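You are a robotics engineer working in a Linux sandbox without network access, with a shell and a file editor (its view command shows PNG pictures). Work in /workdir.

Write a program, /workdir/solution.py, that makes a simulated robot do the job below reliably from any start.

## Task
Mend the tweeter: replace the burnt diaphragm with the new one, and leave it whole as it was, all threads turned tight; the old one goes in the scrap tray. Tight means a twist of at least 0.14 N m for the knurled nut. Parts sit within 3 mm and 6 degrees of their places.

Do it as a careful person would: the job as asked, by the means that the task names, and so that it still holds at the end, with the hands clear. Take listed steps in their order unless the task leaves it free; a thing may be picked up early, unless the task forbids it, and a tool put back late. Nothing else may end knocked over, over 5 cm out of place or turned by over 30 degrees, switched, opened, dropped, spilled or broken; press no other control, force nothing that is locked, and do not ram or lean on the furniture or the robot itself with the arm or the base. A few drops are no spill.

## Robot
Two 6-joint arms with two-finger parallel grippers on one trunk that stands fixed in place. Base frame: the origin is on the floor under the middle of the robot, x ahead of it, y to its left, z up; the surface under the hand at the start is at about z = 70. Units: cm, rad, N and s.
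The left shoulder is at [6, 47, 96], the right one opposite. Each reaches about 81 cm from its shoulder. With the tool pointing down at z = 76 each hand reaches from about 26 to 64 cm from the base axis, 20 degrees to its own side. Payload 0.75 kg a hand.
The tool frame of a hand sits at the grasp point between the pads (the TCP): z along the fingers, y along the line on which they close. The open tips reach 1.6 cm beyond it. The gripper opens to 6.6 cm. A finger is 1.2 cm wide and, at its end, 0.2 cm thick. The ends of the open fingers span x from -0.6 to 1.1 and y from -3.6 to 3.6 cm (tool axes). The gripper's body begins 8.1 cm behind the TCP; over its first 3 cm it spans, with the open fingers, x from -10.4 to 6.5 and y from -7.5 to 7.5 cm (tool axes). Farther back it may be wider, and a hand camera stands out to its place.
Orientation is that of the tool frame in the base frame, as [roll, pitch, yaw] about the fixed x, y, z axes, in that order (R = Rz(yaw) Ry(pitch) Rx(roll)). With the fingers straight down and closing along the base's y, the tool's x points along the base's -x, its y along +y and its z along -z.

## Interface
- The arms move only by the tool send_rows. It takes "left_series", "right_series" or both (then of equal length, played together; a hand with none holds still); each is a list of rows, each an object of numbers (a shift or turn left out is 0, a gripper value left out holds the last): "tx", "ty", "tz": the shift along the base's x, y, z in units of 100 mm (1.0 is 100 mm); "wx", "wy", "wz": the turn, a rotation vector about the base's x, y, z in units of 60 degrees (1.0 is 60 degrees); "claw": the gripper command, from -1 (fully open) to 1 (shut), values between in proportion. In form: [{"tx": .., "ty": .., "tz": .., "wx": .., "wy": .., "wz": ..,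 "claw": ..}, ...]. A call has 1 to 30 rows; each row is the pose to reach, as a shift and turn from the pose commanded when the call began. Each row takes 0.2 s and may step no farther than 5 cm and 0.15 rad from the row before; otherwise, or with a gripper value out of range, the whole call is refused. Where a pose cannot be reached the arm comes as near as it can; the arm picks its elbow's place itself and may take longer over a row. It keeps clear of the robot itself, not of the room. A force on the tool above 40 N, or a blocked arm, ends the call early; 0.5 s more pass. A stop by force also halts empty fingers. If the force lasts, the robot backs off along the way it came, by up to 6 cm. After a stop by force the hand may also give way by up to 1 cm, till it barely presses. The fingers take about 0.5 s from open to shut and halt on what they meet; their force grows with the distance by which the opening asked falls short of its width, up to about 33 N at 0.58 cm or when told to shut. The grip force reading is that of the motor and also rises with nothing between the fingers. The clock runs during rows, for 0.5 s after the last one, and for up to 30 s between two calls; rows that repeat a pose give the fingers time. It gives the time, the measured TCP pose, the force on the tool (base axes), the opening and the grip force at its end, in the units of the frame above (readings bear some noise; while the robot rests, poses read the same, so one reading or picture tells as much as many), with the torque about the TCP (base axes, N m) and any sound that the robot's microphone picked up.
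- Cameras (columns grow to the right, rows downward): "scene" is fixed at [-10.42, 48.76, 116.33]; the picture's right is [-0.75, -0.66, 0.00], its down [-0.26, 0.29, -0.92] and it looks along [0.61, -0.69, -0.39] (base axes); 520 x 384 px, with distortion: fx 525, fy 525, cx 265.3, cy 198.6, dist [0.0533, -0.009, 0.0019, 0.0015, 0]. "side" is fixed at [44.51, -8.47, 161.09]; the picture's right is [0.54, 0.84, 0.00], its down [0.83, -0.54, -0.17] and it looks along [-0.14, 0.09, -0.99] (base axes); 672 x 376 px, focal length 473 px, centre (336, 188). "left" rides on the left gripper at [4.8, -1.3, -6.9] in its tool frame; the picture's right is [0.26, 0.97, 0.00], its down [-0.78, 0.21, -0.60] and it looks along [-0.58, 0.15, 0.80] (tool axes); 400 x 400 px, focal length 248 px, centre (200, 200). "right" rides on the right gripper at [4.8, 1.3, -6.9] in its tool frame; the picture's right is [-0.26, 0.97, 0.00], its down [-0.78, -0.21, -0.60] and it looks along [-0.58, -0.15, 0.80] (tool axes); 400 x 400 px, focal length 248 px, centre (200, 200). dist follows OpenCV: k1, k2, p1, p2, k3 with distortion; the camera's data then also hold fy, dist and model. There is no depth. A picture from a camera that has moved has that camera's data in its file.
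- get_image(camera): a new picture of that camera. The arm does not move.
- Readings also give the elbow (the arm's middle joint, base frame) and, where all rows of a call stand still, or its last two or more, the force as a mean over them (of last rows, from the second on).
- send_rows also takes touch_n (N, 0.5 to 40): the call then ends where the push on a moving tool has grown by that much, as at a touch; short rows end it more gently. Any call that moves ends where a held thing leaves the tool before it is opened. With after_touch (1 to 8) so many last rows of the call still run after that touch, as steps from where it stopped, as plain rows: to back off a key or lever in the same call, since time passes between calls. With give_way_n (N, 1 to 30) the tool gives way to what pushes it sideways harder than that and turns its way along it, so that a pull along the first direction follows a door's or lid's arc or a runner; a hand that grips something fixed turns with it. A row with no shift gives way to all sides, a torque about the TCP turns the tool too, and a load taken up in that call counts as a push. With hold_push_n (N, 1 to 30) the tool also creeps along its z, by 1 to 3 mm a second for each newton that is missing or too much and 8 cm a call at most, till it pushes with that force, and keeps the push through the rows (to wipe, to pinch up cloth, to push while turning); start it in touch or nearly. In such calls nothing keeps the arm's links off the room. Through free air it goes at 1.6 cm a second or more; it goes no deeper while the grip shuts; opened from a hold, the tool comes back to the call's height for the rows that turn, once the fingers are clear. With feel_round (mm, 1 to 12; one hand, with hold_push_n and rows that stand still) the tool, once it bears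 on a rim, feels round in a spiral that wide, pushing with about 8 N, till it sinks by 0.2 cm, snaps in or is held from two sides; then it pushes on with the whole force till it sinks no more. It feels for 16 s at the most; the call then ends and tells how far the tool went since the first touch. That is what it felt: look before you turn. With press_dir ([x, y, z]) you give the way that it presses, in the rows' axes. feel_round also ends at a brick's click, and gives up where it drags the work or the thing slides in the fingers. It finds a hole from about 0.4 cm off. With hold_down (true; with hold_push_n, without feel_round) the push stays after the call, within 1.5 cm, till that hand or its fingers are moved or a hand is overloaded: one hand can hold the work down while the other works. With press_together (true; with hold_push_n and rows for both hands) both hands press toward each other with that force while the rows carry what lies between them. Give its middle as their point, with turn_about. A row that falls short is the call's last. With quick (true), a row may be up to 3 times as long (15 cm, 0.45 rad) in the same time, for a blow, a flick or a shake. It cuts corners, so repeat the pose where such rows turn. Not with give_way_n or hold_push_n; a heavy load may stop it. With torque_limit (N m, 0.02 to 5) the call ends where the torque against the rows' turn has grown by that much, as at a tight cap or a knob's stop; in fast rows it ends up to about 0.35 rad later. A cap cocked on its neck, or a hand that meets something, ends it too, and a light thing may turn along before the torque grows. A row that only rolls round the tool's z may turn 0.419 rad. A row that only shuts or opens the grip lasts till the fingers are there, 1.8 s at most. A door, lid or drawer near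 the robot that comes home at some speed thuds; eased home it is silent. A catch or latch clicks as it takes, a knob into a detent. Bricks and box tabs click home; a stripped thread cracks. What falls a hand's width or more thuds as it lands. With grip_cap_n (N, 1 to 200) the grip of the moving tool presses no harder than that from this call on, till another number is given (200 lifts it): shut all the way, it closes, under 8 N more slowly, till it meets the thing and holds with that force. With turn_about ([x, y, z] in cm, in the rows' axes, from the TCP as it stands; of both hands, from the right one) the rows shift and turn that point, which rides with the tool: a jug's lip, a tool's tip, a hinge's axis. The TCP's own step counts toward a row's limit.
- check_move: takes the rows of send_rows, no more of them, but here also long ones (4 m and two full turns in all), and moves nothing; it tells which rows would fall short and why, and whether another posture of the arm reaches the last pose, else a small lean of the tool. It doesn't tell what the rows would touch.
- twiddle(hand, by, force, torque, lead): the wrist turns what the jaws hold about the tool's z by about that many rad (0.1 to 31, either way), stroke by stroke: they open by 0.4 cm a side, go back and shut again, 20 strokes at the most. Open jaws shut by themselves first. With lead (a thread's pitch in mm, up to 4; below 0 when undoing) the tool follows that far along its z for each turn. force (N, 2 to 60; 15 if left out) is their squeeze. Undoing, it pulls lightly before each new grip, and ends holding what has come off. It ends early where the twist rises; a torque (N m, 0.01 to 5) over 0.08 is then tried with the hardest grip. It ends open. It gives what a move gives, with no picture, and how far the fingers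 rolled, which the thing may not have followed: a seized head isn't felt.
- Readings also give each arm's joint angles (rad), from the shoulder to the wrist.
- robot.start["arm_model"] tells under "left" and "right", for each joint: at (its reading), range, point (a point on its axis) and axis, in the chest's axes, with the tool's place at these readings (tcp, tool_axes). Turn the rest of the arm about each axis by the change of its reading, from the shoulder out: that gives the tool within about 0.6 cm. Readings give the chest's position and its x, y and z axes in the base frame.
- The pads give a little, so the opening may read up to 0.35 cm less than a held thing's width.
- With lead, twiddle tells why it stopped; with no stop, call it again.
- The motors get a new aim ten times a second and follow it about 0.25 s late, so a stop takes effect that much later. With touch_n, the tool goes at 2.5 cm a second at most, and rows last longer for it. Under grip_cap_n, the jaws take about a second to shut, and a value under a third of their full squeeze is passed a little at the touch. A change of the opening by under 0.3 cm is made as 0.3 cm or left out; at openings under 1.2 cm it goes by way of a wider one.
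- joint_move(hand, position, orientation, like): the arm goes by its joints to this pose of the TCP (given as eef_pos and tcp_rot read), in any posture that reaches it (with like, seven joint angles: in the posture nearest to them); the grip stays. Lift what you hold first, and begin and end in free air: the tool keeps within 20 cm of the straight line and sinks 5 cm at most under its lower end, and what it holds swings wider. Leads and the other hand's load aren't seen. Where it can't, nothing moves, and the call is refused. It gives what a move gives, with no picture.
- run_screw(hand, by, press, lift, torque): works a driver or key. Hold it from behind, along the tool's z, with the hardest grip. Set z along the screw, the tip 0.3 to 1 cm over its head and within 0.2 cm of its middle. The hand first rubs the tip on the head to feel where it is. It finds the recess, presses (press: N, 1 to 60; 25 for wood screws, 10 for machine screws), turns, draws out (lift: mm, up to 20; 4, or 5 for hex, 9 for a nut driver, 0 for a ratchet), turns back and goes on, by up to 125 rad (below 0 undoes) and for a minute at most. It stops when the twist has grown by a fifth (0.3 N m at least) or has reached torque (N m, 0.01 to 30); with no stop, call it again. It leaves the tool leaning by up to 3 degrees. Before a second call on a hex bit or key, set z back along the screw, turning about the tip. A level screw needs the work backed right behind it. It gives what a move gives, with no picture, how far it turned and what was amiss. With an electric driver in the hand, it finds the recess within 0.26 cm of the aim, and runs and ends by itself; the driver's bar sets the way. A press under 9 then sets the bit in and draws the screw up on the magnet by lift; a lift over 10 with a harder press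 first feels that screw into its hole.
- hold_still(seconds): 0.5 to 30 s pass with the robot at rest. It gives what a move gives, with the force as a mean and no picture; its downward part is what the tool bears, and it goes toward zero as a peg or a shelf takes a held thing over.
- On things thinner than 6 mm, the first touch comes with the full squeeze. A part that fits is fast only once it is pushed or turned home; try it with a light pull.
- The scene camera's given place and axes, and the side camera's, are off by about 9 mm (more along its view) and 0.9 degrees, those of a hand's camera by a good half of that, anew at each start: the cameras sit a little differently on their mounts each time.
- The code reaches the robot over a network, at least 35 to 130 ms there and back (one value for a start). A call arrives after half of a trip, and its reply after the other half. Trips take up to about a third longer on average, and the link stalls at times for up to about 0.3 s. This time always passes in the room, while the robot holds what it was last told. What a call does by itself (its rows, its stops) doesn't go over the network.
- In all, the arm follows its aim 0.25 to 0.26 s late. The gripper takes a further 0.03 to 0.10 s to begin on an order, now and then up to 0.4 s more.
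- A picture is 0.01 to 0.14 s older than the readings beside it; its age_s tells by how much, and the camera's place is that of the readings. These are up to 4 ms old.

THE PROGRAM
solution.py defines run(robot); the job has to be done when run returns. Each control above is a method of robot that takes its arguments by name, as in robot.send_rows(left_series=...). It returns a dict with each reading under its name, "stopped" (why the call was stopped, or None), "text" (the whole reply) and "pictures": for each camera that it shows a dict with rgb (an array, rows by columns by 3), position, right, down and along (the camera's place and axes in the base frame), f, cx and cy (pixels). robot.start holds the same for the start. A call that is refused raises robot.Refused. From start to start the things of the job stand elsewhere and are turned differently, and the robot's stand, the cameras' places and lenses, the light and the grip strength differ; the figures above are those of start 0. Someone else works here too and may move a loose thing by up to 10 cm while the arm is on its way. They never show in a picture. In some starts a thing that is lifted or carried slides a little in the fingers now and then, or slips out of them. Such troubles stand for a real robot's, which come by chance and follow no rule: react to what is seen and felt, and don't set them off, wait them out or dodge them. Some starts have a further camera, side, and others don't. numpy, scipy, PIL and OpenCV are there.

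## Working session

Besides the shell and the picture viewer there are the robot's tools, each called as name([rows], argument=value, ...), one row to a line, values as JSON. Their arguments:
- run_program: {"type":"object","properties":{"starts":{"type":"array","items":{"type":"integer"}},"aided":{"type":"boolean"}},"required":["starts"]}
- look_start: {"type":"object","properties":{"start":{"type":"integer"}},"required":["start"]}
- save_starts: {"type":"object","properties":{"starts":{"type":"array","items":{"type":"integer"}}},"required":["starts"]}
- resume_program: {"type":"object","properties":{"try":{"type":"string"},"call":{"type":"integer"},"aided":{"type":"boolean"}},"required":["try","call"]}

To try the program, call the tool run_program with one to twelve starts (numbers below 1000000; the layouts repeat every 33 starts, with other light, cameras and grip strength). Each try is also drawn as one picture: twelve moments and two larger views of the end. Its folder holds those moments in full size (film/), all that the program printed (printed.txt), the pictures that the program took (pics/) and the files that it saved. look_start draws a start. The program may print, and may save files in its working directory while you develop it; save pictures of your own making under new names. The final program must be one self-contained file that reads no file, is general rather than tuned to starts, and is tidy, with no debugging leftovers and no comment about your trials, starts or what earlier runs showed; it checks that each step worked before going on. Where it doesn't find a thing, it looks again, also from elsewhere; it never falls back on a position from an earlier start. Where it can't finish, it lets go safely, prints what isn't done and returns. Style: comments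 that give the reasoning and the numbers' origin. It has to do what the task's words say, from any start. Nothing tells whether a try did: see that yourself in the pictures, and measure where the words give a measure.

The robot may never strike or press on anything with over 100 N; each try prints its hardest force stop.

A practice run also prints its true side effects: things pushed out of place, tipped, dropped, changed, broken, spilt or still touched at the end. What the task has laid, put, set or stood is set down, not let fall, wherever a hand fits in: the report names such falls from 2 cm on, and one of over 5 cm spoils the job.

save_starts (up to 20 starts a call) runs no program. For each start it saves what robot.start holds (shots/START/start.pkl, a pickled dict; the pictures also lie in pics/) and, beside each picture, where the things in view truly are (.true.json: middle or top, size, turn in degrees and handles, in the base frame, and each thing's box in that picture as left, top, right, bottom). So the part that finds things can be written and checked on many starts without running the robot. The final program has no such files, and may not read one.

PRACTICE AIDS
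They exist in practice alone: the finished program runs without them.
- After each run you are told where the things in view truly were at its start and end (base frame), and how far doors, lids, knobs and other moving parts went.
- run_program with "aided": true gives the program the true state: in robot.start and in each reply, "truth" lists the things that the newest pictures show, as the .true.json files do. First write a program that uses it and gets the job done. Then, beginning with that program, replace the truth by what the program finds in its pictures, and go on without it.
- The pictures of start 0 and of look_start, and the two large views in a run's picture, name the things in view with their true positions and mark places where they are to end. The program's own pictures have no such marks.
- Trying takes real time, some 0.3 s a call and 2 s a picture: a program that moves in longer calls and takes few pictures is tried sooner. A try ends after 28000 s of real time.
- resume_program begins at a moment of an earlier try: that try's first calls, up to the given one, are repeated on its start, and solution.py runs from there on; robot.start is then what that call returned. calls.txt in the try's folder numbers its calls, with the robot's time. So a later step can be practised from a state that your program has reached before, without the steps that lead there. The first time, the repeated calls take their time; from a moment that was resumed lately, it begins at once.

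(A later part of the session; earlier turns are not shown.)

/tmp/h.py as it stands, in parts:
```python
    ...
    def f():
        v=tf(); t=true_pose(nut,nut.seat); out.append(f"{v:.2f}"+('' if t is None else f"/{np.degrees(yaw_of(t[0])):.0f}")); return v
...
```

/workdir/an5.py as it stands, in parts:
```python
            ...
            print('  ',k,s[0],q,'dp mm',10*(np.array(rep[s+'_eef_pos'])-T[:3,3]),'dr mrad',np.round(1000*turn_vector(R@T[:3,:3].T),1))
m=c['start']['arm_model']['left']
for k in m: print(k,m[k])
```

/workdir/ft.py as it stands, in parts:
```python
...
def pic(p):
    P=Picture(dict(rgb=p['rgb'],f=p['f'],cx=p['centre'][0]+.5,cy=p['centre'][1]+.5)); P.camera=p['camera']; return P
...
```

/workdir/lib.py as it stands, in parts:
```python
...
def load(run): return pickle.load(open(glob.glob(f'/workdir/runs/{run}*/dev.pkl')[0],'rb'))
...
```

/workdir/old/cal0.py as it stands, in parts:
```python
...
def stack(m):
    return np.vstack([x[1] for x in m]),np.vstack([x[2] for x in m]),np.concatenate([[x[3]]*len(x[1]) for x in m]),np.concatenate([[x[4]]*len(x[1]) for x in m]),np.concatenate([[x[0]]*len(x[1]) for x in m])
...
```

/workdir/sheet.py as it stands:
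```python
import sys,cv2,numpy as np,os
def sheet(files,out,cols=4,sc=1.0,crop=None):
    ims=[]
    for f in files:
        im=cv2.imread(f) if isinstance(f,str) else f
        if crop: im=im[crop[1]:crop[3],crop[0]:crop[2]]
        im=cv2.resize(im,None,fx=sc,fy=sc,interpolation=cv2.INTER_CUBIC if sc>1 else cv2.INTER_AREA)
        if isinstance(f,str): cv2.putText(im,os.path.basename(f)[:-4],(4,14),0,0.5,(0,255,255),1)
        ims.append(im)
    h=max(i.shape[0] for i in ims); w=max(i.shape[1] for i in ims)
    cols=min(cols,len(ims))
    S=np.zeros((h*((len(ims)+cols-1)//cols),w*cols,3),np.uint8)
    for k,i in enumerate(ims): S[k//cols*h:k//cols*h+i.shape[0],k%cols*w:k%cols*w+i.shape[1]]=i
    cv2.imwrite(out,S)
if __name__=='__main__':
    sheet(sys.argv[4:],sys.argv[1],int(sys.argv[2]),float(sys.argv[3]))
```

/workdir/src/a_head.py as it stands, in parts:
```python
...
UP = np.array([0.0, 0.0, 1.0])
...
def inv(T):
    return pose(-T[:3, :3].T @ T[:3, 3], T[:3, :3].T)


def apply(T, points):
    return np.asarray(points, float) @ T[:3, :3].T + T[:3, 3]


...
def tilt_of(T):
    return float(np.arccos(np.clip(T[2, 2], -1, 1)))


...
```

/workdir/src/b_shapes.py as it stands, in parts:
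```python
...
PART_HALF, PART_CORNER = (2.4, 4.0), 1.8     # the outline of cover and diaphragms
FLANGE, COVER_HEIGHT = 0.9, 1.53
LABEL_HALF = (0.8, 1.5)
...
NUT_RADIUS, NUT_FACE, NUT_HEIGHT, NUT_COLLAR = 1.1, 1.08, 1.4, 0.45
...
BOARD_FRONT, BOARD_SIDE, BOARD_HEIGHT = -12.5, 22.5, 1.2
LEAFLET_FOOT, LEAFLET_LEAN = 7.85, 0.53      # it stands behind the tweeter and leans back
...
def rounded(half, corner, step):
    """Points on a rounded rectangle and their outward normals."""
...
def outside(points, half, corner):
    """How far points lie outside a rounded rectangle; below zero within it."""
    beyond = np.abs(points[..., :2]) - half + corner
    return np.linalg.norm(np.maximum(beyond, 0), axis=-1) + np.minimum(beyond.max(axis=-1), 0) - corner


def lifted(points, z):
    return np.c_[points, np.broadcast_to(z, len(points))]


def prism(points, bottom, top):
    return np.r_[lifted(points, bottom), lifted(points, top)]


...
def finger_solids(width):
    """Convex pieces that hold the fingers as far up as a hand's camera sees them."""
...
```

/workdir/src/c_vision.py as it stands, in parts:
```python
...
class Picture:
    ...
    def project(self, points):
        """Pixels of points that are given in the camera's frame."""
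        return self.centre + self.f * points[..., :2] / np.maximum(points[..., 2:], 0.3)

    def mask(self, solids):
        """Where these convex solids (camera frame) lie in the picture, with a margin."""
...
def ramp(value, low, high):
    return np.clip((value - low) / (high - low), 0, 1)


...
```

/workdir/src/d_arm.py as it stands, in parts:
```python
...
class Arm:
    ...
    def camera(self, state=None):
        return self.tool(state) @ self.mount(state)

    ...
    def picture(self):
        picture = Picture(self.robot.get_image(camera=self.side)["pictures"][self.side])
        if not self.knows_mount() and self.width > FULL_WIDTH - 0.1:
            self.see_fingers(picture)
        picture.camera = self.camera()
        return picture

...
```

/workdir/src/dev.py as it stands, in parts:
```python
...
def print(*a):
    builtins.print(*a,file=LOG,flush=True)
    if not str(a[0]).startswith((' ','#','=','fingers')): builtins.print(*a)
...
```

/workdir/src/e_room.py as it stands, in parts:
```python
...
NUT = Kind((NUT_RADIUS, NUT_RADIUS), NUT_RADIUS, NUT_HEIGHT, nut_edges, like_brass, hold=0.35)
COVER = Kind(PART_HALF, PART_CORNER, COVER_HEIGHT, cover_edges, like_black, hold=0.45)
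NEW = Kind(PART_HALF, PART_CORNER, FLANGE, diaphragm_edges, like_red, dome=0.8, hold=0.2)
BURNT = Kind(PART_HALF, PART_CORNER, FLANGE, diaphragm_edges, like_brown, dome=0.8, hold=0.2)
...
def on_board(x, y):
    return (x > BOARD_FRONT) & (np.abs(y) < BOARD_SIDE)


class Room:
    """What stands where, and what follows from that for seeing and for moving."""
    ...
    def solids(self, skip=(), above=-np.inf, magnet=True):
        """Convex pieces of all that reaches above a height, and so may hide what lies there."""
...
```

```bash
cd /workdir; sed -n 331,620p src/f_job.py
```

```text
            self.see_held(thing)
        # The lowest thing that could lie in the way is 0.9 cm high.
        if thing.pose[2, 3] < target[2, 3] + 0.7:
            return self.release(thing, flat(*thing.pose[:2, 3], target[2, 3], yaw_of(thing.pose)), place)
        if place == IN_TRAY:
            raise Lost(self.room.tray, "is not under the hand")
        print(f"Something lies where the {thing.name} was to go.")
        self.room.taken.append(target[:2, 3])
        self.back_off()

    def into_tray(self, thing, target):
        """The part in the hand hides most of the tray, so it is looked at before and after too."""
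        arm, tray = thing.arm, self.room.tray
        self.travel(arm, raised(target, 8) @ inv(thing.grip))
        planned = tray.pose
        self.see_lying(arm, self.look(arm), tray, shown=0.1)
        if np.linalg.norm((tray.pose - planned)[:2, 3]) < 0.8:
            self.set_down(thing, target, IN_TRAY)
            self.see_from_above(tray)

    def aim_at_studs(self, thing, above):
        """Brings a held part's holes over the studs. The holes leave 1 mm of play."""
        arm = thing.arm
        for side in (0.15, 0.06, 0.06):
            seen = self.see_held(thing)
            arm.settle(above @ inv(thing.grip), thing.grip[:3, 3], side, 0.25,
                       1 if thing.kind.round else 0.012, landing=STUD_TOP, tries=10)
        miss = arm.miss(above @ inv(thing.grip), thing.grip[:3, 3], STUD_TOP)
        return seen and np.linalg.norm(miss[3:5]) < 0.12

    def sink_onto_studs(self, thing, target):
        """Lowers a part from just over the studs as far as it goes; True if that is its seat,
        or for a nut the thread's start."""
        stop = raised(target, NUT_FREE if thing.kind is NUT else 0)
        for _ in range(3):
            before = thing.pose[2, 3]
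            thing.arm.sink(before - STUD_TOP + 0.55, thing.grip[:3, 3])
            if thing.pose[2, 3] < STUD_TOP - 0.3 or thing.pose[2, 3] > before - 0.06:
                break

        def is_on(height):
            return (self.see_held(thing) and thing.pose[2, 3] < height and tilt_of(thing.pose) < 0.12
                    and np.linalg.norm((thing.pose - stop)[:2, 3]) < 0.3)

        return is_on(STUD_TOP - 0.15) and self.lower(thing, stop, -0.25, 0.25) and is_on(stop[2, 3] + 0.2)

    def onto_studs(self, thing, target):
        """Threads a held part onto the studs; one that lands on a stud's end is lifted and
        aimed again. False if it needs a new grip."""
        arm = thing.arm
        above = raised(target, STUD_TOP + 0.45 - target[2, 3])
        self.travel(arm, raised(above, 0.5) @ inv(thing.grip))
        for _ in range(5):
            if self.aim_at_studs(thing, above) and self.sink_onto_studs(thing, target):
                return True
            arm.move(raised(above, 0.3) @ inv(thing.grip), speed=0.4, free=False)
            if tilt_of(thing.kind.grasps[thing.grasp] @ thing.grip) > 0.15:
                break
        return False

    # ---- the nuts

    def regrip(self, arm, nut, angle, climbed):
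        """Opens, rolls the wrist back for a stroke and grips a nut anew. The arm's command is
        left alone while it is near enough, for the joints creep after each new one."""
        arm.roll((angle, nut.kind.opening))
        tips = nut.seat[:3, 3] + UP * (0.5 + 0.8 * climbed)
        for _ in range(4):
            miss = tips - apply(arm.tool(), (0, 0, TIP))
            if abs(miss[2]) < 0.33 and np.linalg.norm(miss[:2]) < 0.25:
                break
            arm.settle(downward(tips + UP * TIP, yaw_of(arm.tool())), side=0.14, height=0.22, yaw=1, tries=8)
            arm.rest()
        arm.roll((angle, SHUT))
        self.feel_nut(arm, nut)

    def feel_nut(self, arm, nut):
        if abs(arm.width - nut.kind.width) > 0.4:
            arm.rest(nut.kind.opening)
            raise Lost(nut, "is not between the fingers")

    def unscrew(self, arm, nut):
        """Turns a nut off its thread; a light pull after each late stroke tells when."""
        arm.rest()
        for stroke in range(16):
            climbed = min(0.07 * stroke, NUT_FREE)
            self.regrip(arm, nut, STROKE, climbed)
            arm.roll((-STROKE, SHUT))
            self.feel_nut(arm, nut)
            if stroke >= 6:
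                before = arm.tool()
                arm.move(raised(before, 0.5), free=False)
                risen = arm.tool()[2, 3] - before[2, 3]
                if risen > 0.25:
                    nut.rest = raised(nut.seat, NUT_FREE + risen)
                    return
                arm.rest()
        raise Trouble(f"the {nut.name} doesn't come off")

    def screw_down(self, arm, nut):
        """Starts a nut that is held against its thread and runs it down till the twist rises."""
        nut.lies(nut.seat, STUDS)
        for stroke in range(24):
            if stroke:
                self.regrip(arm, nut, -STROKE, max(NUT_FREE - 0.07 * stroke, 0))
            # The first stroke may be too short to catch the thread; by the 11th it has missed.
            pressed = stroke in (1, 11, 12)
            if pressed:
                arm.move(raised(arm.tool(), -0.2), free=False)
            # The stop comes 0.25 s late, so the strokes slow down where the seat is due.
            ran = arm.roll((STROKE, SHUT), pace=0.41 if stroke < 6 else 0.25, torque_limit=0.1)
            if pressed or not stroke or not ran:
                arm.rest(nut.kind.opening)
            if not ran and stroke >= 5:
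                return self.leave_nut(arm, nut)
        raise Trouble(f"the {nut.name} doesn't run down")

    def leave_nut(self, arm, nut):
        arm.move(raised(arm.tool(), 2.0))
        self.see_lying(arm, self.look(arm), nut)

    def twist_nut(self, arm, nut):
        """Turns a nut on in small steps with one grip, and gives the twist that it stood.
        One reading scatters by 0.04 N m, so this is the best mean of three in a row."""
        angle = min(arm.rolled(), STROKE - 1.2)
        self.regrip(arm, nut, angle, 0.0)
        start, twists, best = arm.tool(), [0.0, 0.0], 0.0
        for step in range(1, 15):
            if not arm.roll((angle + 0.08 * step, SHUT)):
                break
            twists.append(arm.twist_felt())
            best = max(best, np.mean(twists[-3:]))
            # Fingers that slip on the knurl walk off it sideways.
            if best > 2 * TIGHT or np.linalg.norm((arm.tool() - start)[:2, 3]) > 0.2:
                break
        arm.rest(nut.kind.opening)
        return best

    def tighten(self, nut):
        """Turns a seated nut on with up to three grips, and gives the twist that it stood."""
        for _ in range(4):
            self.bring(nut, STUDS)
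            arm, grasp = self.room.plan(self.arms, nut, STUDS)[:2]
            try:
                self.approach(arm, nut, NUT.grasps[grasp])
                for _ in range(3):
                    best = self.twist_nut(arm, nut)
                    if best > TIGHT + 0.09:
                        break
                    if best < 0.08:
                        # It was stopped short of its seat.
                        self.regrip(arm, nut, -STROKE, 0.0)
                        arm.roll((STROKE, SHUT), pace=0.25, torque_limit=0.1)
                        arm.rest(nut.kind.opening)
                self.leave_nut(arm, nut)
                return best
            except Lost as news:
                self.recover(news)
        return 0.0

    def tighten_both(self):
        """Tightens the nuts by turns, since each presses the stack away from under the other.
        The wrist's own friction makes up to 0.05 N m of a reading, so that much over TIGHT
        is needed; a wider margin is tried for first."""
        for nut in self.room.nuts:
            self.tighten(nut)
        for margin in (0.09, 0.07, 0.05, 0.05):
            twists = [self.tighten(nut) for nut in self.room.nuts]
            if min(twists) > TIGHT + margin:
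                return
        raise Trouble(f"the nuts stood only {twists[0]:.2f} and {twists[1]:.2f} N m")

    # ---- the steps

    def advance(self, thing, place):
        """Takes the next step in bringing a thing to a place."""
        arm, grasp, target, at = self.room.plan(self.arms, thing, place)
        if thing.place != HELD:
            if at == IN_TRAY:
                self.see_from_above(self.room.tray)
            if not self.approach(arm, thing, thing.kind.grasps[grasp]):
                return
            if thing.kind is NUT and thing.place == place == STUDS:
                self.grip(arm, thing)
                self.screw_down(arm, thing)
            else:
                self.take(arm, thing, grasp)
            return
        self.take_turn(arm)
        if at == STUDS:
            if not self.onto_studs(thing, target):
                self.bring(thing, ASIDE)
            elif thing.kind is NUT:
                self.screw_down(arm, thing)
            else:
                self.release(thing, target, STUDS)
        elif at == IN_TRAY:
            self.into_tray(thing, target)
        else:
            self.set_down(thing, target, ASIDE)

    def recover(self, news):
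        print(f"Looking again: {news}.")
        self.back_off()
        for thing in self.room.things:
            # An empty hand sees more.
            if thing.place == HELD and thing is not news.thing:
                try:
                    self.bring(thing, ASIDE)
                except Trouble as trouble:
                    print(f"Searching with a full hand: {trouble}.")
        news.thing.lose()

    def bring(self, thing, place):
        """Brings a thing to a place, and finds again whatever is lost on the way."""
        for _ in range(20):
            try:
                for each in self.room.things:
                    if each.pose is None:
                        self.find(each)
                if self.room.is_at(thing, place):
                    return
                self.advance(thing, place)
            except Lost as news:
                self.recover(news)
        raise Trouble(f"the {thing.name} couldn't be brought {place}")

    def check_scrap(self):
        """Someone may have moved the tray or the old part since it was put there."""
        for thing in (self.room.tray, self.room.burnt):
            try:
                self.see_from_above(thing)
            except Lost as news:
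                self.recover(news)
                self.find(thing)
        self.bring(self.room.burnt, IN_TRAY)

    def steps(self):
        """The job's steps in their order, each with its name."""
        room = self.room

        def carry(name, thing, place):
            return name, lambda: self.bring(thing, place)

        return ([("find the parts", self.survey)]
                + [carry(f"take off the {nut.name}", nut, ASIDE) for nut in room.nuts]
                + [carry("take off the cover", room.cover, ASIDE),
                   carry("scrap the burnt diaphragm", room.burnt, IN_TRAY),
                   carry("fit the new diaphragm", room.new, STUDS),
                   carry("fit the cover", room.cover, STUDS)]
                + [carry(f"run down the {nut.name}", nut, STUDS) for nut in room.nuts]
                + [("tighten the nuts", self.tighten_both), ("check the scrap tray", self.check_scrap)])

    def let_go(self):
        """Sets down whatever is held, on a free spot or else right below, and opens."""
        arm = self.working
        if arm is not None and not self.held_by(arm):
            arm.rest(max(arm.width, NUT.opening))
        self.back_off()
        for thing in self.room.things:
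            if thing.place == HELD:
                arm = thing.arm
                try:
                    _, _, spot, _ = self.room.plan(self.arms, thing, ASIDE)
                    self.set_down(thing, spot, ASIDE)
                except (Trouble, Lost) as news:
                    print(f"While letting go: {news}.")
                if thing.place == HELD:
                    self.lower(thing, flat(*thing.pose[:2, 3], 0, yaw_of(thing.pose)), 0.0, 0.6)
                    arm.rest(thing.kind.opening)
                    thing.lies(thing.pose, ASIDE)
                    self.back_off()


def run(robot):
    job = Job(robot)
    steps = job.steps()
    try:
        while steps:
            steps[0][1]()
            del steps[0]
        print("The tweeter is mended, its nuts are tight and the burnt diaphragm is in the scrap tray.")
    except (Trouble, Lost, robot.Refused) as trouble:
        print(f"Stopped: {trouble}. Not done: {', '.join(name for name, _ in steps)}.")
        job.let_go()
    job.take_turn(None)
```

```bash
cd /workdir; cat x10.py; cat ft.py; cat show.py; grep -h "Looking again" runs/02[3-8]*/log.txt | sort | uniq -c; python3 - <<'E'
import pickle,glob,numpy as np
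np.set_printoptions(precision=1,suppress=True)
for d in sorted(glob.glob('runs/029*')):
    D=pickle.load(open(d+'/dev.pkl','rb'))
    print(d[9:],' | '.join(f"{f[0][:5]} z{f[1][2,3]:.1f}->{np.array(f[2])} t{f[3]:.0f}" if isinstance(f,(list,tuple)) else str(f.keys()) for f in D.get('falls',[])[:1]))
    break
print(D['falls'][0])
E
```

```text
def want_drop(thing): return DROP['n'].get(thing.name,0)<(3 if thing.kind is NUT else 2)
def collect(job,thing):
    arm=thing.arm; at=thing.pose; job.back_off(); thing.lose(); first=len(DEV['pics'])
    pic0=job.view(job.nearest_arm(at[:3,3]),(*at[:2,3],0),20,0.0)
    name={'cover':'black back cover'}.get(thing.name,'knurled nut' if 'nut' in thing.name else thing.name)
    def truth():
        m=DEV['truth']['driver magnet'][0]; M=flat(*m['centre'][:2],71.2,np.radians(m['yaw']+90))
        c=[(apply(inv(M),t['centre']),t) for t in DEV['truth'][name]]
        if thing.kind is NUT:
            other=[n for n in job.room.nuts if n is not thing][0].pose
            c=[x for x in c if np.linalg.norm(x[0][:2]-other[:2,3])>1] or c
        return min(c,key=lambda x:np.linalg.norm(x[0][:2]-at[:2,3]))
    fresh=name in DEV['fresh']
    if not fresh:
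        for a in job.arms: job.overview(a)
    p,t=truth()
    if np.hypot(*p[:2])<30 and p[2]>-3:
        a=job.nearest_arm(p)
        for yaw in (0,0.9,-0.9): job.view(a,p+RNG.normal(0,.7,3),14,yaw)
    p,t=truth()
    print(f"FELL {thing.name} from {at[:3,3]} to {p} tilt {t['tilt']} yaw {t['yaw']} z {np.array(t['foot_top_z'])-71.2} pics {first}-{len(DEV['pics'])-1}")
    DEV.setdefault('falls',[]).append(dict(name=thing.name,at=at,centre=p,truth=t,pics=list(range(first,len(DEV['pics'])))))
    low=t['foot_top_z'][0]-71.2
    if t['tilt']<3 and low<0.5: thing.lies(*job.room.lying_at(thing,*p[:2],np.radians(t['yaw']+90))); return True
    thing.lies(flat(*p[:2],low,np.radians(t['yaw']+90)),ASIDE); return False
def data_steps(job):
    room=job.room
    def move(thing,place):
        for _ in range(8):
            try:
                if room.is_at(thing,place): return True
                job.advance(thing,place)
            except Lost as news:
                if 'slipped' not in str(news): print('lost',news); job.recover(news); job.find(news.thing); continue
                if not collect(job,thing): return False
    def clear(): return all(t.place==STUDS or np.hypot(*t.pose[:2,3])>6.5 or t.pose[2,3]<1 for t in room.things)
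    def nut(n):
        if move(n,ASIDE):
            while want_drop(n):
                arm,g,tg,at=room.plan(job.arms,n,STUDS)
                try:
                    if not job.approach(arm,n,NUT.grasps[g]): return
                    job.take(arm,n,g)
                    job.travel(arm,flat(-5,np.sign(n.seat[1,3])*8+RNG.normal(0,1),7.7)@inv(n.grip)); job.bring(n,ASIDE)
                except Lost as news:
                    if 'slipped' not in str(news) or not collect(job,n): return
    def rest():
        for th,pl in ((room.cover,ASIDE),(room.burnt,IN_TRAY),(room.new,STUDS)):
            if not clear(): print('blocked'); return
            move(th,pl)
    return [('survey',job.survey),('n0',lambda:nut(room.nuts[0])),('n1',lambda:nut(room.nuts[1])),('rest',rest)]
_Job.steps=data_steps
import pickle,glob,sys,numpy as np
for f in ('a_head','b_shapes','c_vision','d_arm','e_room'): exec(open(f'src/{f}.py').read())
np.set_printoptions(precision=2,suppress=True,linewidth=200)
def pic(p):
    P=Picture(dict(rgb=p['rgb'],f=p['f'],cx=p['centre'][0]+.5,cy=p['centre'][1]+.5)); P.camera=p['camera']; return P
def nominal(side):
    s=-1 if side=='left' else 1
    axes = np.array([[-0.256 * s, 0.967, 0], [-0.778, -0.207 * s, -0.597], [-0.578, -0.153 * s, 0.802]])
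    return pose((4.8, 1.3 * s, -6.9), Rotation.from_matrix(axes.T).as_matrix())
if __name__=='__main__':
    D=pickle.load(open(glob.glob(f'runs/{sys.argv[1]}*/dev.pkl')[0],'rb'))
    for i in map(int,sys.argv[2:]):
        p=D['pics'][i]; P=pic(p); N=nominal(p['side']); prior=inv(N); S=spread(0.007,0.4)
        for dw in (0,-0.1,0.1):
          table=finger_edges(p['width']+dw)
          for start,reaches in ((None,(4,3,2,2)),(None,(25,18,12,8,5,3,2,2)),(P.search(lambda e:table,[prior],None,30),(12,8,5,3,2,2))):
            f=P.fit(lambda e:table,prior,S,start=start,reaches=reaches); m=untwist(inv(f.pose)@inv(N))
            if f.share>0.6: print(i,f"w{p['width']:.2f}{dw:+.1f} f{p['f']:.1f} share {f.share:.2f}",np.degrees(m[:3]),m[3:],'sd',np.degrees(np.sqrt(np.diag(f.covariance))[:3]),np.sqrt(np.diag(f.covariance))[3:])
import sys,pickle,cv2,numpy as np
from sheet import sheet
# show.py run cols scale ids... [-c x0,y0,x1,y1] [-n]
a=sys.argv[1:]; crop=None; plain='-n' in a
if plain: a.remove('-n')
if '-c' in a: i=a.index('-c'); crop=list(map(int,a[i+1].split(','))); del a[i:i+2]
import glob
D=pickle.load(open(glob.glob('runs/'+a[0]+'*/dev.pkl')[0],'rb')); sc=float(a[2]); ims=[]
for i in map(int,a[3:]):
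    p=D['pics'][i]; im=cv2.resize(p['rgb'][:,:,::-1],None,fx=sc,fy=sc,interpolation=cv2.INTER_CUBIC)
    last={f['name']:f for f in p['fits']}
    for k,f in enumerate(last.values()):
        if not plain:
            for u,v in f['px']: cv2.circle(im,(int((u+.5)*sc),int((v+.5)*sc)),1,[(0,255,0),(255,255,0),(255,0,255),(255,0,0)][k%4],-1)
    if crop: im=np.ascontiguousarray(im[int(crop[1]*sc):int(crop[3]*sc),int(crop[0]*sc):int(crop[2]*sc)])
    cv2.putText(im,f"{i%len(D['pics'])} {p['side'][0]} t={p['t']} "+' '.join(f"{n[:3]}{f['share']:.2f}" for n,f in last.items()),(4,14),0,.5,(0,255,255),1); ims.append(im)
sheet(ims,'v/a.png',int(a[1]))
      1 Looking again: the burnt diaphragm has slipped out of the fingers.
      2 Looking again: the cover has slipped out of the fingers.
      1 Looking again: the left nut has slipped out of the fingers.
      1 Looking again: the left nut is not where it was.
      1 Looking again: the new diaphragm has slipped out of the fingers.
      2 Looking again: the new diaphragm is not where it was.
start11 dict_keys(['name', 'at', 'centre', 'truth', 'pics'])
{'name': 'right nut', 'at': array([[  1. ,   0. ,  -0. ,  -6.7],
       [ -0. ,   1. ,  -0. , -15.2],
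       [  0. ,   0. ,   1. ,   6.8],
       [  0. ,   0. ,   0. ,   1. ]]), 'centre': array([ -7.2, -15.5,   0.7]), 'truth': {'name': 'knurled nut', 'centre': [31.3, -12.5, 71.9], 'size': [2.2, 2.2, 1.4], 'yaw': -131.0, 'tilt': 0, 'foot_top_z': [71.2, 72.6]}, 'pics': [15, 16, 17, 18]}
```

```bash
cd /workdir; python3 - <<'E'
import pickle,glob,numpy as np
np.set_printoptions(precision=1,suppress=True)
n=0
for d in sorted(glob.glob('runs/029*')):
    D=pickle.load(open(d+'/dev.pkl','rb'))
    for k,f in enumerate(D.get('falls',[])):
        t=f['truth']; low=t['foot_top_z'][0]-71.2
        n+=1
        if t['tilt']>2 or abs(low)>0.15:
            print(d[14:],k,f['name'][:9],'from',f['at'][:3,3],'to',f['centre'],'tilt',t['tilt'],'low %.1f'%low,'pics',f['pics'][0],len(f['pics']))
print(n)
E
grep -H -B3 "Looking again.*slipped" runs/02[3-8]*/log.txt | cut -c1-150 | grep -v "^--" | awk 'NR%4==3 || NR%4==0' | cut -c1-140
```

```text
11 1 right nut from [ -5.7 -10.8   6.4] to [ -5.6 -12.6   1.1] tilt 90 low -0.2 pics 22 4
11 2 left nut from [ 1.  11.1  8.1] to [0.6 9.8 1.1] tilt 0 low 0.4 pics 29 4
11 3 left nut from [-3.9  9.3  5.4] to [-0.7 10.1  1.1] tilt 0 low 0.4 pics 36 4
11 4 left nut from [-5.1  7.9  7.7] to [-2.7 13.5  1.1] tilt 180 low 0.4 pics 43 4
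11 5 cover from [ 0.9 -8.5  8. ] to [-0.6 -3.6  5. ] tilt 62 low 0.7 pics 50 4
11 6 burnt dia from [-0.6  5.9  8.1] to [-2.5  1.4  4. ] tilt 0 low 3.2 pics 58 4
13 0 right nut from [-2.5 -5.   7.9] to [ -5.3 -14.1   0.7] tilt 180 low 0.0 pics 15 4
13 3 cover from [ 0.4 -9.9  8.1] to [ 0.6 -7.1  1.3] tilt 11 low -0.1 pics 40 4
13 4 burnt dia from [ 1.3 15.   8.2] to [ 0.3 13.3  1.2] tilt 0 low 0.4 pics 48 4
15 0 right nut from [-0.  -4.6  7.5] to [  4.7 -17.5   1.1] tilt 90 low -0.4 pics 15 4
15 1 left nut from [-4.6 11.2  7.9] to [-5.   9.6  1.1] tilt 90 low -0.4 pics 22 4
15 3 burnt dia from [0.2 4.9 7.9] to [-9.8  3.1  0.8] tilt 169 low -0.6 pics 37 4
15 5 new diaph from [-2.7 -5.8  7.9] to [-2.5 -6.9  1.4] tilt 13 low 0.0 pics 51 4
16 3 left nut from [-4.6  9.7  7.5] to [-7.   4.3  0.7] tilt 180 low 0.0 pics 41 4
16 4 cover from [-6.3 -6.2  7.6] to [-9.7 -2.9  0.7] tilt 180 low 0.0 pics 48 4
16 5 burnt dia from [ 0.9 13.3  8. ] to [ 0.8 12.9  1.2] tilt 0 low 0.4 pics 56 4
16 6 new diaph from [-0.5 -1.8  7.8] to [-0.7 -5.5  4. ] tilt 63 low -0.3 pics 63 4
18 0 right nut from [ 0.8 -5.8  8. ] to [ -4.5 -11.6   0.7] tilt 180 low 0.0 pics 15 4
18 1 left nut from [-1.6  5.9  8. ] to [-1.   7.8  0.7] tilt 180 low 0.0 pics 22 4
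18 2 cover from [-1.9  1.8  8.1] to [0.  0.1 4.8] tilt 0 low 4.1 pics 29 4
2 1 right nut from [-5.  -3.1  6.1] to [-47.6  14.4 -65.5] tilt 90 low -67.0 pics 22 1
2 2 left nut from [-3.   7.4  7.9] to [-2.8  6.   1.1] tilt 52 low -0.5 pics 26 4
2 3 cover from [-9.3  6.4  8. ] to [-6.6  4.4  1.2] tilt 10 low -0.1 pics 33 4
2 4 burnt dia from [ 1.  12.4  8.3] to [ 0.6 12.4  2.6] tilt 21 low 0.4 pics 41 4
24 5 cover from [ -7.6 -10.2   7.7] to [-5.8 -8.   1.1] tilt 5 low 0.0 pics 54 4
24 6 burnt dia from [ 0.8 10.3  8.3] to [0.8 8.9 3.6] tilt 0 low 2.8 pics 62 4
24 7 new diaph from [ 0.5 -4.6  7.8] to [ 1.1 -8.1  2.1] tilt 13 low 0.5 pics 69 4
3 0 right nut from [-4.3  5.6  7.7] to [-3.8  4.1  1.4] tilt 0 low 0.7 pics 16 4
3 1 left nut from [-5.9 11.3  8. ] to [-21.5  91.9 -70.1] tilt 90 low -71.3 pics 23 1
3 2 cover from [-9.   5.6  7.9] to [-6.3  2.9  2.1] tilt 23 low -0.3 pics 27 4
3 3 burnt dia from [0.5 8.9 8.3] to [-0.1  5.7  4. ] tilt 63 low -0.3 pics 35 4
3 5 new diaph from [-2.9 -4.8  7.6] to [-4.5 -7.5  1.2] tilt 6 low -0.1 pics 49 4
4 3 left nut from [-3.2 -4.2  8. ] to [-53.8 -42.7 -70.1] tilt 90 low -71.2 pics 131 1
4 4 cover from [-0.2 -5.   8. ] to [ 0.8 -3.5  5.1] tilt 59 low 2.3 pics 135 4
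5 0 right nut from [ 0.3 -3.9  7.9] to [  2.3 -12.4   0.7] tilt 180 low 0.0 pics 15 4
5 1 left nut from [-5.6 11.   8. ] to [-53.  103.5 -70.1] tilt 90 low -71.6 pics 22 1
5 2 cover from [-2.7 -5.1  7.7] to [ 0.3 -3.7  4.9] tilt 63 low 2.1 pics 26 4
6 0 right nut from [-5.8  8.3  7.9] to [-8.6  6.9  0.7] tilt 180 low 0.0 pics 15 4
6 1 left nut from [-1.9  2.9  8. ] to [-11.6   1.8   0.7] tilt 180 low 0.0 pics 22 4
6 2 cover from [-8.4 12.   8. ] to [-6.7  9.   1.6] tilt 18 low -0.2 pics 29 4
6 3 burnt dia from [ 0.8 12.3  8.2] to [0.6 8.9 3.6] tilt 0 low 2.8 pics 37 4
6 5 new diaph from [-2.7 -6.6  7.8] to [-2.9 -7.7  1.3] tilt 9 low -0.1 pics 51 4
7 1 right nut from [-2.8 -9.7  6.4] to [  1.5 -11.5   1.1] tilt 90 low -0.4 pics 22 4
7 2 left nut from [  3.2 -12.9   8.1] to [ 88.7 -50.2 -70.1] tilt 90 low -71.4 pics 29 1
7 3 cover from [ -3.3 -13.3   8.1] to [ -4.8 -10.4   1.9] tilt 10 low 0.4 pics 33 4
7 4 burnt dia from [ 1.4 12.   8. ] to [0.1 7.8 3.3] tilt 25 low 0.7 pics 41 4
70
runs/023_start22/log.txt-   #150 t=276.6 push to [-0.07 -0.27  9.65] tool [-0.04 -0.29  7.15] w0.0 g25.8 F[-1.9, 2.8, 0.5] M[0.02, -0.07, 0.
runs/023_start22/log.txt:Looking again: the burnt diaphragm has slipped out of the fingers.
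runs/027_start0/log.txt-   #163 t=280.5 reset moved [-0.04  0.07  0.04] tool [-7.76 10.78  9.6 ] w0.0 g25.4 F[-2.5, 4.0, -1.6] M[-0.19, -0.1
runs/027_start0/log.txt:Looking again: the left nut has slipped out of the fingers.
runs/027_start0/log.txt-   #181 t=313.9 reset moved [-0.01  0.02  0.03] tool [ -7.44 -10.16   5.69] w0.0 g25.4 F[-0.9, -1.1, -1.4] M[-0.15, 
runs/027_start0/log.txt:Looking again: the cover has slipped out of the fingers.
runs/027_start10/log.txt-   #169 t=304.4 reset moved [-0.05 -0.1  -0.01] tool [-0.12 -0.6   9.79] w0.0 g25.6 F[-2.7, -4.5, -1.6] M[0.13, -0.
runs/027_start10/log.txt:Looking again: the new diaphragm has slipped out of the fingers.
runs/027_start27/log.txt-   #229 t=366.5 reset moved [-0.   -0.    0.01] tool [-9.37 -8.34  8.5 ] w0.0 g24.7 F[-1.1, -1.2, 0.2] M[0.15, -0.1
runs/027_start27/log.txt:Looking again: the cover has slipped out of the fingers.
```

```bash
cd /workdir; cat sheet.py; cat > falls.py <<'E'
import pickle,glob,numpy as np
def load():
    out=[]
    for d in sorted(glob.glob('runs/029*')):
        D=pickle.load(open(d+'/dev.pkl','rb'))
        for k,f in enumerate(D.get('falls',[])):
            f=dict(f); f['id']=f"{d[14:]}.{k}"; f['P']=[D['pics'][i] for i in f['pics']]; f['low']=f['truth']['foot_top_z'][0]-71.2
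            out.append(f)
    return out
if __name__=='__main__':
    F=load(); pickle.dump(F,open('v/falls.pkl','wb'))
E
python3 falls.py; python3 - <<'E'
import pickle,cv2
from sheet import sheet
F={f['id']:f for f in pickle.load(open('v/falls.pkl','rb'))}
ims=[]
for i in '11.5 16.6 3.3 4.4 3.2 2.4 7.4 24.7 11.6 2.2 15.1 18.1'.split():
    f=F[i]; im=f['P'][1]['rgb'][:300,:,::-1].copy(); cv2.putText(im,f"{i} t{f['truth']['tilt']}",(4,14),0,.5,(0,255,255),1); ims.append(im)
sheet(ims,'v/a.png',4)
E
```

```text
import sys,cv2,numpy as np,os
def sheet(files,out,cols=4,sc=1.0,crop=None):
    ims=[]
    for f in files:
        im=cv2.imread(f) if isinstance(f,str) else f
        if crop: im=im[crop[1]:crop[3],crop[0]:crop[2]]
        im=cv2.resize(im,None,fx=sc,fy=sc,interpolation=cv2.INTER_CUBIC if sc>1 else cv2.INTER_AREA)
        if isinstance(f,str): cv2.putText(im,os.path.basename(f)[:-4],(4,14),0,0.5,(0,255,255),1)
        ims.append(im)
    h=max(i.shape[0] for i in ims); w=max(i.shape[1] for i in ims)
    cols=min(cols,len(ims))
    S=np.zeros((h*((len(ims)+cols-1)//cols),w*cols,3),np.uint8)
    for k,i in enumerate(ims): S[k//cols*h:k//cols*h+i.shape[0],k%cols*w:k%cols*w+i.shape[1]]=i
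    cv2.imwrite(out,S)
if __name__=='__main__':
    sheet(sys.argv[4:],sys.argv[1],int(sys.argv[2]),float(sys.argv[3]))
```

View /workdir/v/a.png

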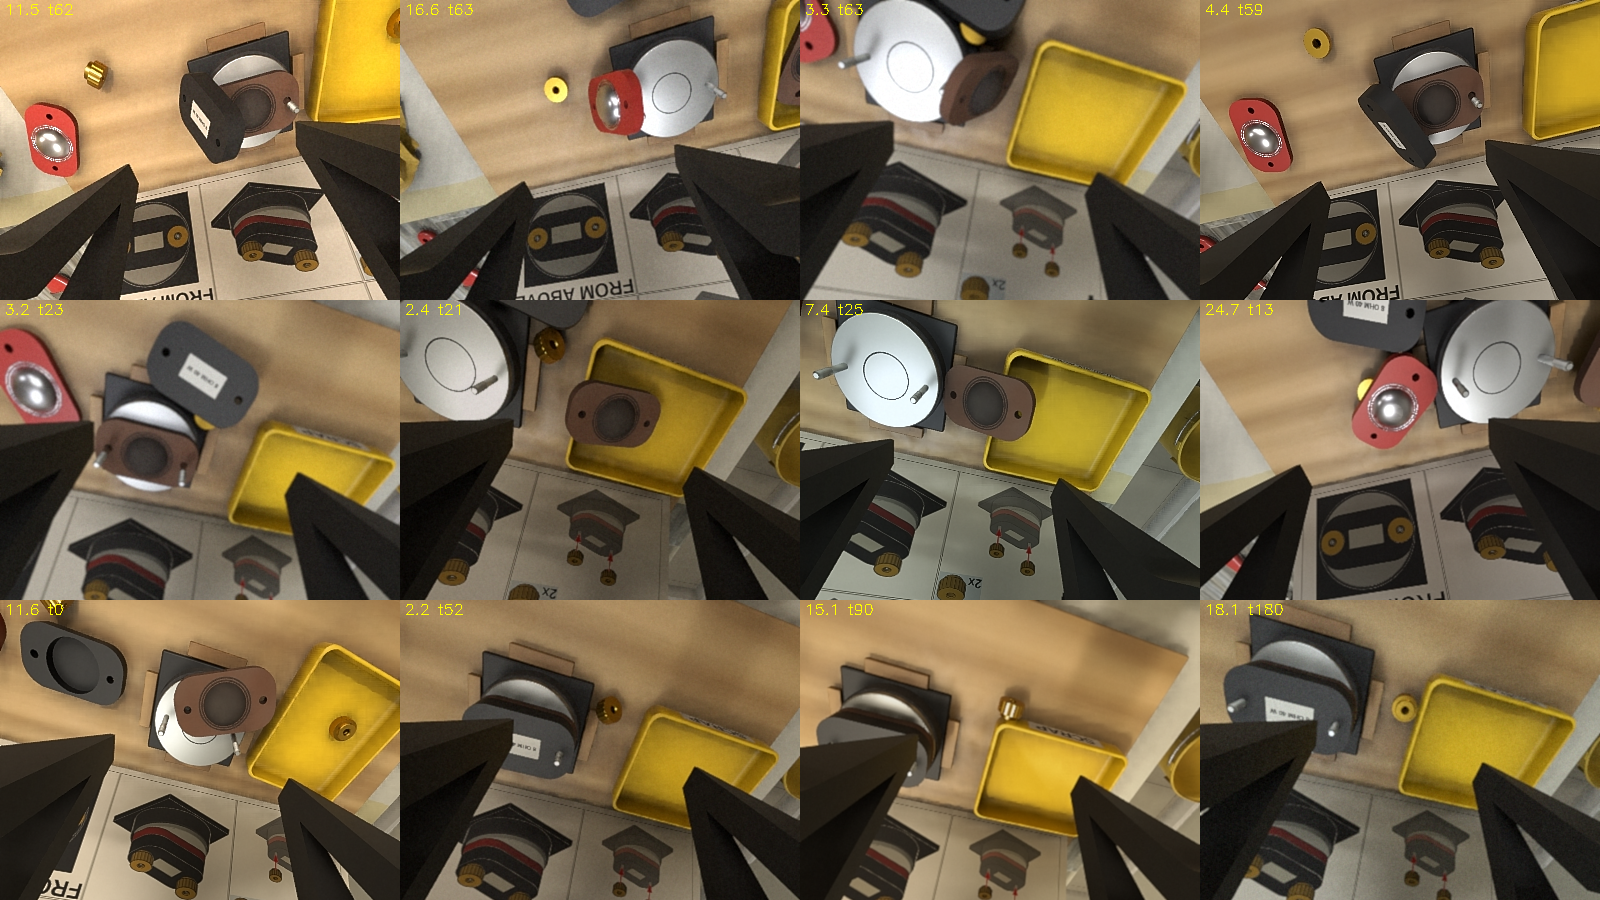

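```bash
cd /workdir; python3 - <<'E'
from ft import *
from sheet import sheet
F={f['id']:f for f in pickle.load(open('v/falls.pkl','rb'))}
ims=[]
for i in '11.1 15.0 7.1 2.2 18.0 6.1 11.2 11.4 3.0 11.0'.split():
    f=F[i]
    for p in f['P'][1:4]:
        P=pic(p); c=apply(inv(P.camera),f['centre']); u,v=P.project(c); r=2.3*P.f/c[2]; s=80/r
        im=cv2.warpAffine(p['rgb'][:,:,::-1],np.array([[s,0,80-s*u],[0,s,80-s*v]]),(160,160),flags=cv2.INTER_CUBIC)
        cv2.putText(im,f"{i} t{f['truth']['tilt']}",(2,12),0,.45,(255,255,255),1); ims.append(im)
sheet(ims,'v/a.png',9)
D=pickle.load(open('shots/0/start.pkl','rb')); print(np.array(D['arm_model']['left']['range']).T, np.array(D['arm_model']['right']['range']).T)
E
```

```text
[[-3.05 -1.82  0.    0.03 -3.05 -1.83 -3.05]
 [ 3.05  1.22  0.    3.11  3.05  2.2   3.05]] [[-3.05 -1.82  0.    0.03 -3.05 -1.83 -3.05]
 [ 3.05  1.22  0.    3.11  3.05  2.2   3.05]]
```

View /workdir/v/a.png

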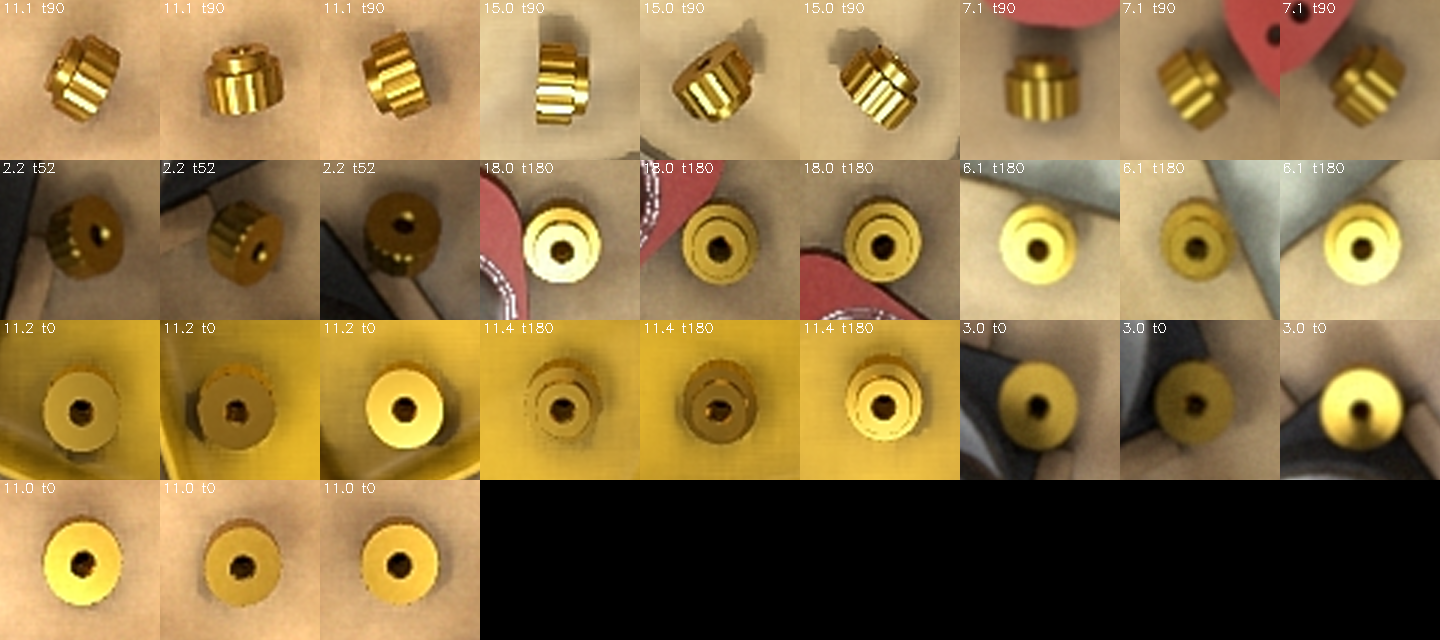

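```bash
cd /workdir; cat > m6.py <<'E'
from ft import *
import time
COLLAR_RADIUS=0.75
def like_grey(red,blue,light): return ramp(blue-red,0.1,0.35)
def like_white(red,blue,light): return like_grey(red,blue,light)*ramp(light,-0.4,-0.1)
def skin(pieces,step):
    rows=[]
    for k,(half,corner,bottom,top,_) in enumerate(pieces):
        points,normals=rounded(half,corner,step)
        length=np.linalg.norm(points[:,None]-points,axis=2); length=(4*(sum(half)-2*corner)+2*np.pi*corner)/len(points)
        levels=max(1,round((top-bottom)/step))
        for z in bottom+(np.arange(levels)+0.5)*(top-bottom)/levels:
            rows.append(np.c_[lifted(points,z),lifted(normals,0.0)*length*(top-bottom)/levels,np.full(len(points),k)])
        counts=np.round(2*np.array(half)/step).astype(int)
        grid=np.stack(np.meshgrid(*[((np.arange(n)+0.5)/n*2-1)*h for n,h in zip(counts,half)]),axis=-1).reshape(-1,2)
        grid=grid[outside(grid,half,corner)<0]
        area=(4*half[0]*half[1]-(4-np.pi)*corner**2)/len(grid)
        for z,sign in((bottom,-1),(top,1)):
            bare=np.ones(len(grid),bool)
            for other in pieces:
                if other[2]<z+0.01*sign<other[3]: bare&=outside(grid,*other[:2])>0
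            rows.append(np.c_[lifted(grid,z),np.broadcast_to(UP*sign*area,(len(grid),3)),np.full(len(grid),k)][bare])
    return np.vstack(rows)
def disc(r,b,t,c): return ((r,r),r,b,t,c)
def setup():
    NUT.pieces=[disc(COLLAR_RADIUS,0,NUT_COLLAR,like_brass),disc(NUT_RADIUS,NUT_COLLAR,NUT_HEIGHT,like_brass)]
    COVER.pieces=[(PART_HALF,PART_CORNER,0,COVER_HEIGHT,like_black),(LABEL_HALF,0.1,COVER_HEIGHT,COVER_HEIGHT+0.02,like_white)]
    for k in (NEW,BURNT): k.pieces=[(PART_HALF,PART_CORNER,0,FLANGE,k.colour),disc(1.7,FLANGE,FLANGE+0.3,like_grey),disc(1.1,FLANGE+0.3,FLANGE+0.7,like_grey)]
    for k in (NUT,COVER,NEW,BURNT):
        k.step=0.22 if k is NUT else 0.5
        k.skin=skin(k.pieces,k.step); k.hull=np.vstack([prism(rounded(h,c,0.6)[0],b,t) for h,c,b,t,_ in k.pieces])
setup()
LEAF=np.array([[LEAFLET_FOOT+LEAFLET_LEAN*z,y,z] for y in(-16,16) for z in (0,9)])
class Evidence:
    def __init__(s,picture,own,solids,kind):
        s.picture=picture; to=inv(picture.camera)
        known=picture.mask([apply(to,x) for x in solids]); hidden=picture.mask(own)
        v,u=np.indices(known.shape); rays=np.dstack([(u-picture.centre[0])/picture.f,(v-picture.centre[1])/picture.f,np.ones(u.shape)])@picture.camera[:3,:3].T
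        eye=picture.camera[:3,3]; x,y,_=(eye-rays*eye[2]/np.minimum(rays[...,2:],-1e-3)).transpose(2,0,1)
        known|=x>LEAFLET_FOOT
        r,g,b=np.log(picture.smooth+8).transpose(2,0,1); colours=np.array([r-g,b-g,g])
        wood=on_board(x,y)&~known&~hidden
        colours-=np.median(colours[:,wood if wood.sum()>500 else ~hidden],axis=1)[:,None,None]
        s.weight=np.where(hidden,0,np.where(known,0.35,1)).astype(np.float32)
        s.maps=np.array([cv2.GaussianBlur(((2*p[4](*colours)-1)*s.weight).astype(np.float32),(0,0),1.2) for p in kind.pieces]+[s.weight])
        s.maps[:,[0,-1]]=s.maps[:,:,[0,-1]]=0
    def score(s,skin,poses,layer=None):
        T=(inv(s.picture.camera)@poses).astype(np.float32); R=T[:,:3,:3].swapaxes(1,2); sk=skin.astype(np.float32)
        P=sk[:,:3]@R+T[:,None,:3,3]
        area=np.maximum(-(sk[:,3:6]@R*P).sum(axis=2),0)/np.maximum(P[...,2],1)**3
        px=np.clip(np.round(s.picture.project(P)),0,s.picture.size-1).astype(int)
        return (s.maps[skin[:,6].astype(int) if layer is None else layer,px[...,1],px[...,0]]*area).sum(axis=1)
def poses_of(R,centres,kind):
    T=np.tile(np.eye(4),(len(R),1,1)); T[:,:3,:3]=R; T[:,:3,3]=centres-R[:,:,2]*kind.height/2; return T
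def match(room,thing,views,centre,rng,N=2500,chains=24,lam=16,gens=22):
    kind=thing.kind; size=kind.half[1]
    def rate(R,c):
        T=poses_of(R,c,kind)
        low=(kind.hull@T[:,2,:3].T).min(axis=0)+T[:,2,3]
        floor=np.where(on_board(c[:,0],c[:,1]),0,-BOARD_HEIGHT)
        up=np.maximum(floor-0.1-low,0); c[:,2]+=up; T[:,2,3]+=up
        return sum(v.score(kind.skin,T) for v in views)
    R=Rotation.random(N,random_state=rng).as_matrix(); c=centre+rng.normal(0,0.25*size,(N,3)); sc=rate(R,c)
    for g,s in enumerate(np.geomspace(0.35,0.02,gens)):
        keep=np.argsort(-sc)[:max(4,int(chains*(1-g/gens)))]; R,c,sc=R[keep],c[keep],sc[keep]; n=len(R)
        R2=Rotation.from_rotvec(rng.normal(0,s,(n*lam,3))*(rng.random((n*lam,1))<0.8)).as_matrix()@np.repeat(R,lam,0)
        flip=np.arange(n*lam)%lam==0; R2[flip]=R@np.diag([-1,1,-1])
        c2=np.repeat(c,lam,0)+rng.normal(0,0.5*s*size,(n*lam,3))*(rng.random((n*lam,1))<0.8)
        s2=rate(R2,c2).reshape(n,lam); b=s2.argmax(1)+np.arange(n)*lam; better=s2.max(1)>sc
        R[better],c[better],sc[better]=R2[b][better],c2[b][better],s2.max(1)[better]
    k=sc.argmax(); T=poses_of(R,c,kind)[k:k+1]
    shown=sum(v.score(kind.skin,T,-1) for v in views)[0]
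    big=kind.skin.copy(); mid=UP*kind.height/2; big[:,:3]=(big[:,:3]-mid)*1.25+mid; big[:,3:6]*=1.25**2; big[:,6]=0
    plain=kind.skin.copy(); plain[:,6]=0
    ring=sum(v.score(big,T)-v.score(plain,T) for v in views)[0]/max(sum(v.score(big,T,-1)-v.score(plain,T,-1) for v in views)[0],1e-9)
    return T[0],c[k],sc[k]/max(shown,1e-9),ring
def candidates(thing,views,count=3):
    kind=thing.kind; step=0.4
    grid=np.stack(np.meshgrid(np.arange(BOARD_FRONT-6,LEAFLET_FOOT,step),np.arange(-BOARD_SIDE-6,BOARD_SIDE+6,step),np.arange(0,6,0.8),indexing='ij'),-1)
    tot=0; r=0.7*np.sqrt(np.prod(kind.half))/step
    for v in views:
        px=np.clip(np.round(v.picture.project(apply(inv(v.picture.camera),grid))),0,v.picture.size-1).astype(int)
        w=v.maps[-1][px[...,1],px[...,0]]; like=(v.maps[0][px[...,1],px[...,0]]+w)/2
        g=lambda a,s: cv2.GaussianBlur(a,(0,0),s)
        tot=tot+(g(like,r)/np.maximum(g(w,r),0.3)-g(like,2*r)/np.maximum(g(w,2*r),0.3))
    out=[]
    for _ in range(count):
        k=np.unravel_index(tot.argmax(),tot.shape); out.append((grid[k],tot[k]/len(views))); tot[np.linalg.norm(grid[...,:2]-grid[k][:2],axis=-1)<kind.half[1]+1]=-9
    return out
def views_of(f,ids):
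    room=Room()
    for t,(n,pl,T) in zip(room.things,f['P'][-1]['things']): t.rest,t.place=T,pl
    thing=[t for t in room.things if t.name==f['name']][0]; out=[]
    for i in ids:
        p=f['P'][i]; own=[apply(inv(p['mount']),s) for s in finger_solids(p['width'])]
        out.append(Evidence(pic(p),own,room.solids([thing]),thing.kind))
    return room,thing,out
def one(f):
    room,thing,views=views_of(f,range(len(f['P']))); t0=time.time(); rng=np.random.default_rng(0)
    cs=candidates(thing,views); k=int(np.argmin([np.linalg.norm((c-f['centre'])[:2]) for c,_ in cs]))
    T,c,q,ring=match(room,thing,views,cs[k][0],rng); f['T']=T
    e=c-f['centre']; tl=np.degrees(tilt_of(T)); bad=np.linalg.norm(e[:2])>0.35 or abs(e[2])>0.55 or abs(tl-f['truth']['tilt'])>10
    k2=0 if k else 1; _,_,q2,r2=match(room,thing,views,cs[k2][0],rng)
    return bad,f"{f['id']:5s}{f['name'][:5]} c{k} {cs[k][1]:.2f} off{np.linalg.norm(cs[k][0]-f['centre']):.1f} e{e} t{tl:.0f}/{f['truth']['tilt']} q{q:.2f} r{ring:.2f} | {cs[k2][1]:.2f} q{q2:.2f} r{r2:.2f} {time.time()-t0:.0f}s",T,(q,ring,q2,r2)
if __name__=='__main__':
    from multiprocessing import Pool
    F=[f for f in pickle.load(open('v/falls.pkl','rb')) if len(f['P'])>=4]
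    with Pool(6) as p: R=p.map(one,F)
    for bad,s,_,_ in R:
        if bad or '-a' in sys.argv: print(s,'BAD'*bad)
    Q=np.array([r[3] for r in R if not r[0]]); print(len(R),sum(r[0] for r in R),'bad; q,ring,q2,r2 pct',np.percentile(Q,[0,10,50,90,100],axis=0).T)
    pickle.dump({f['id']:r[2] for f,r in zip(F,R)},open('v/fit6.pkl','wb'))
E
nproc; export OMP_NUM_THREADS=1 OPENBLAS_NUM_THREADS=1; time python3 m6.py
```

```text
2Traceback (most recent call last):
  File "/workdir/m6.py", line 110, in <module>
    if bad or '-a' in sys.argv: print(s,'BAD'*bad)
                                        ~~~~~^~~~
TypeError: can't multiply sequence by non-int of type 'numpy.bool'

real	0m50.243s
user	1m31.417s
sys	0m6.960s
```

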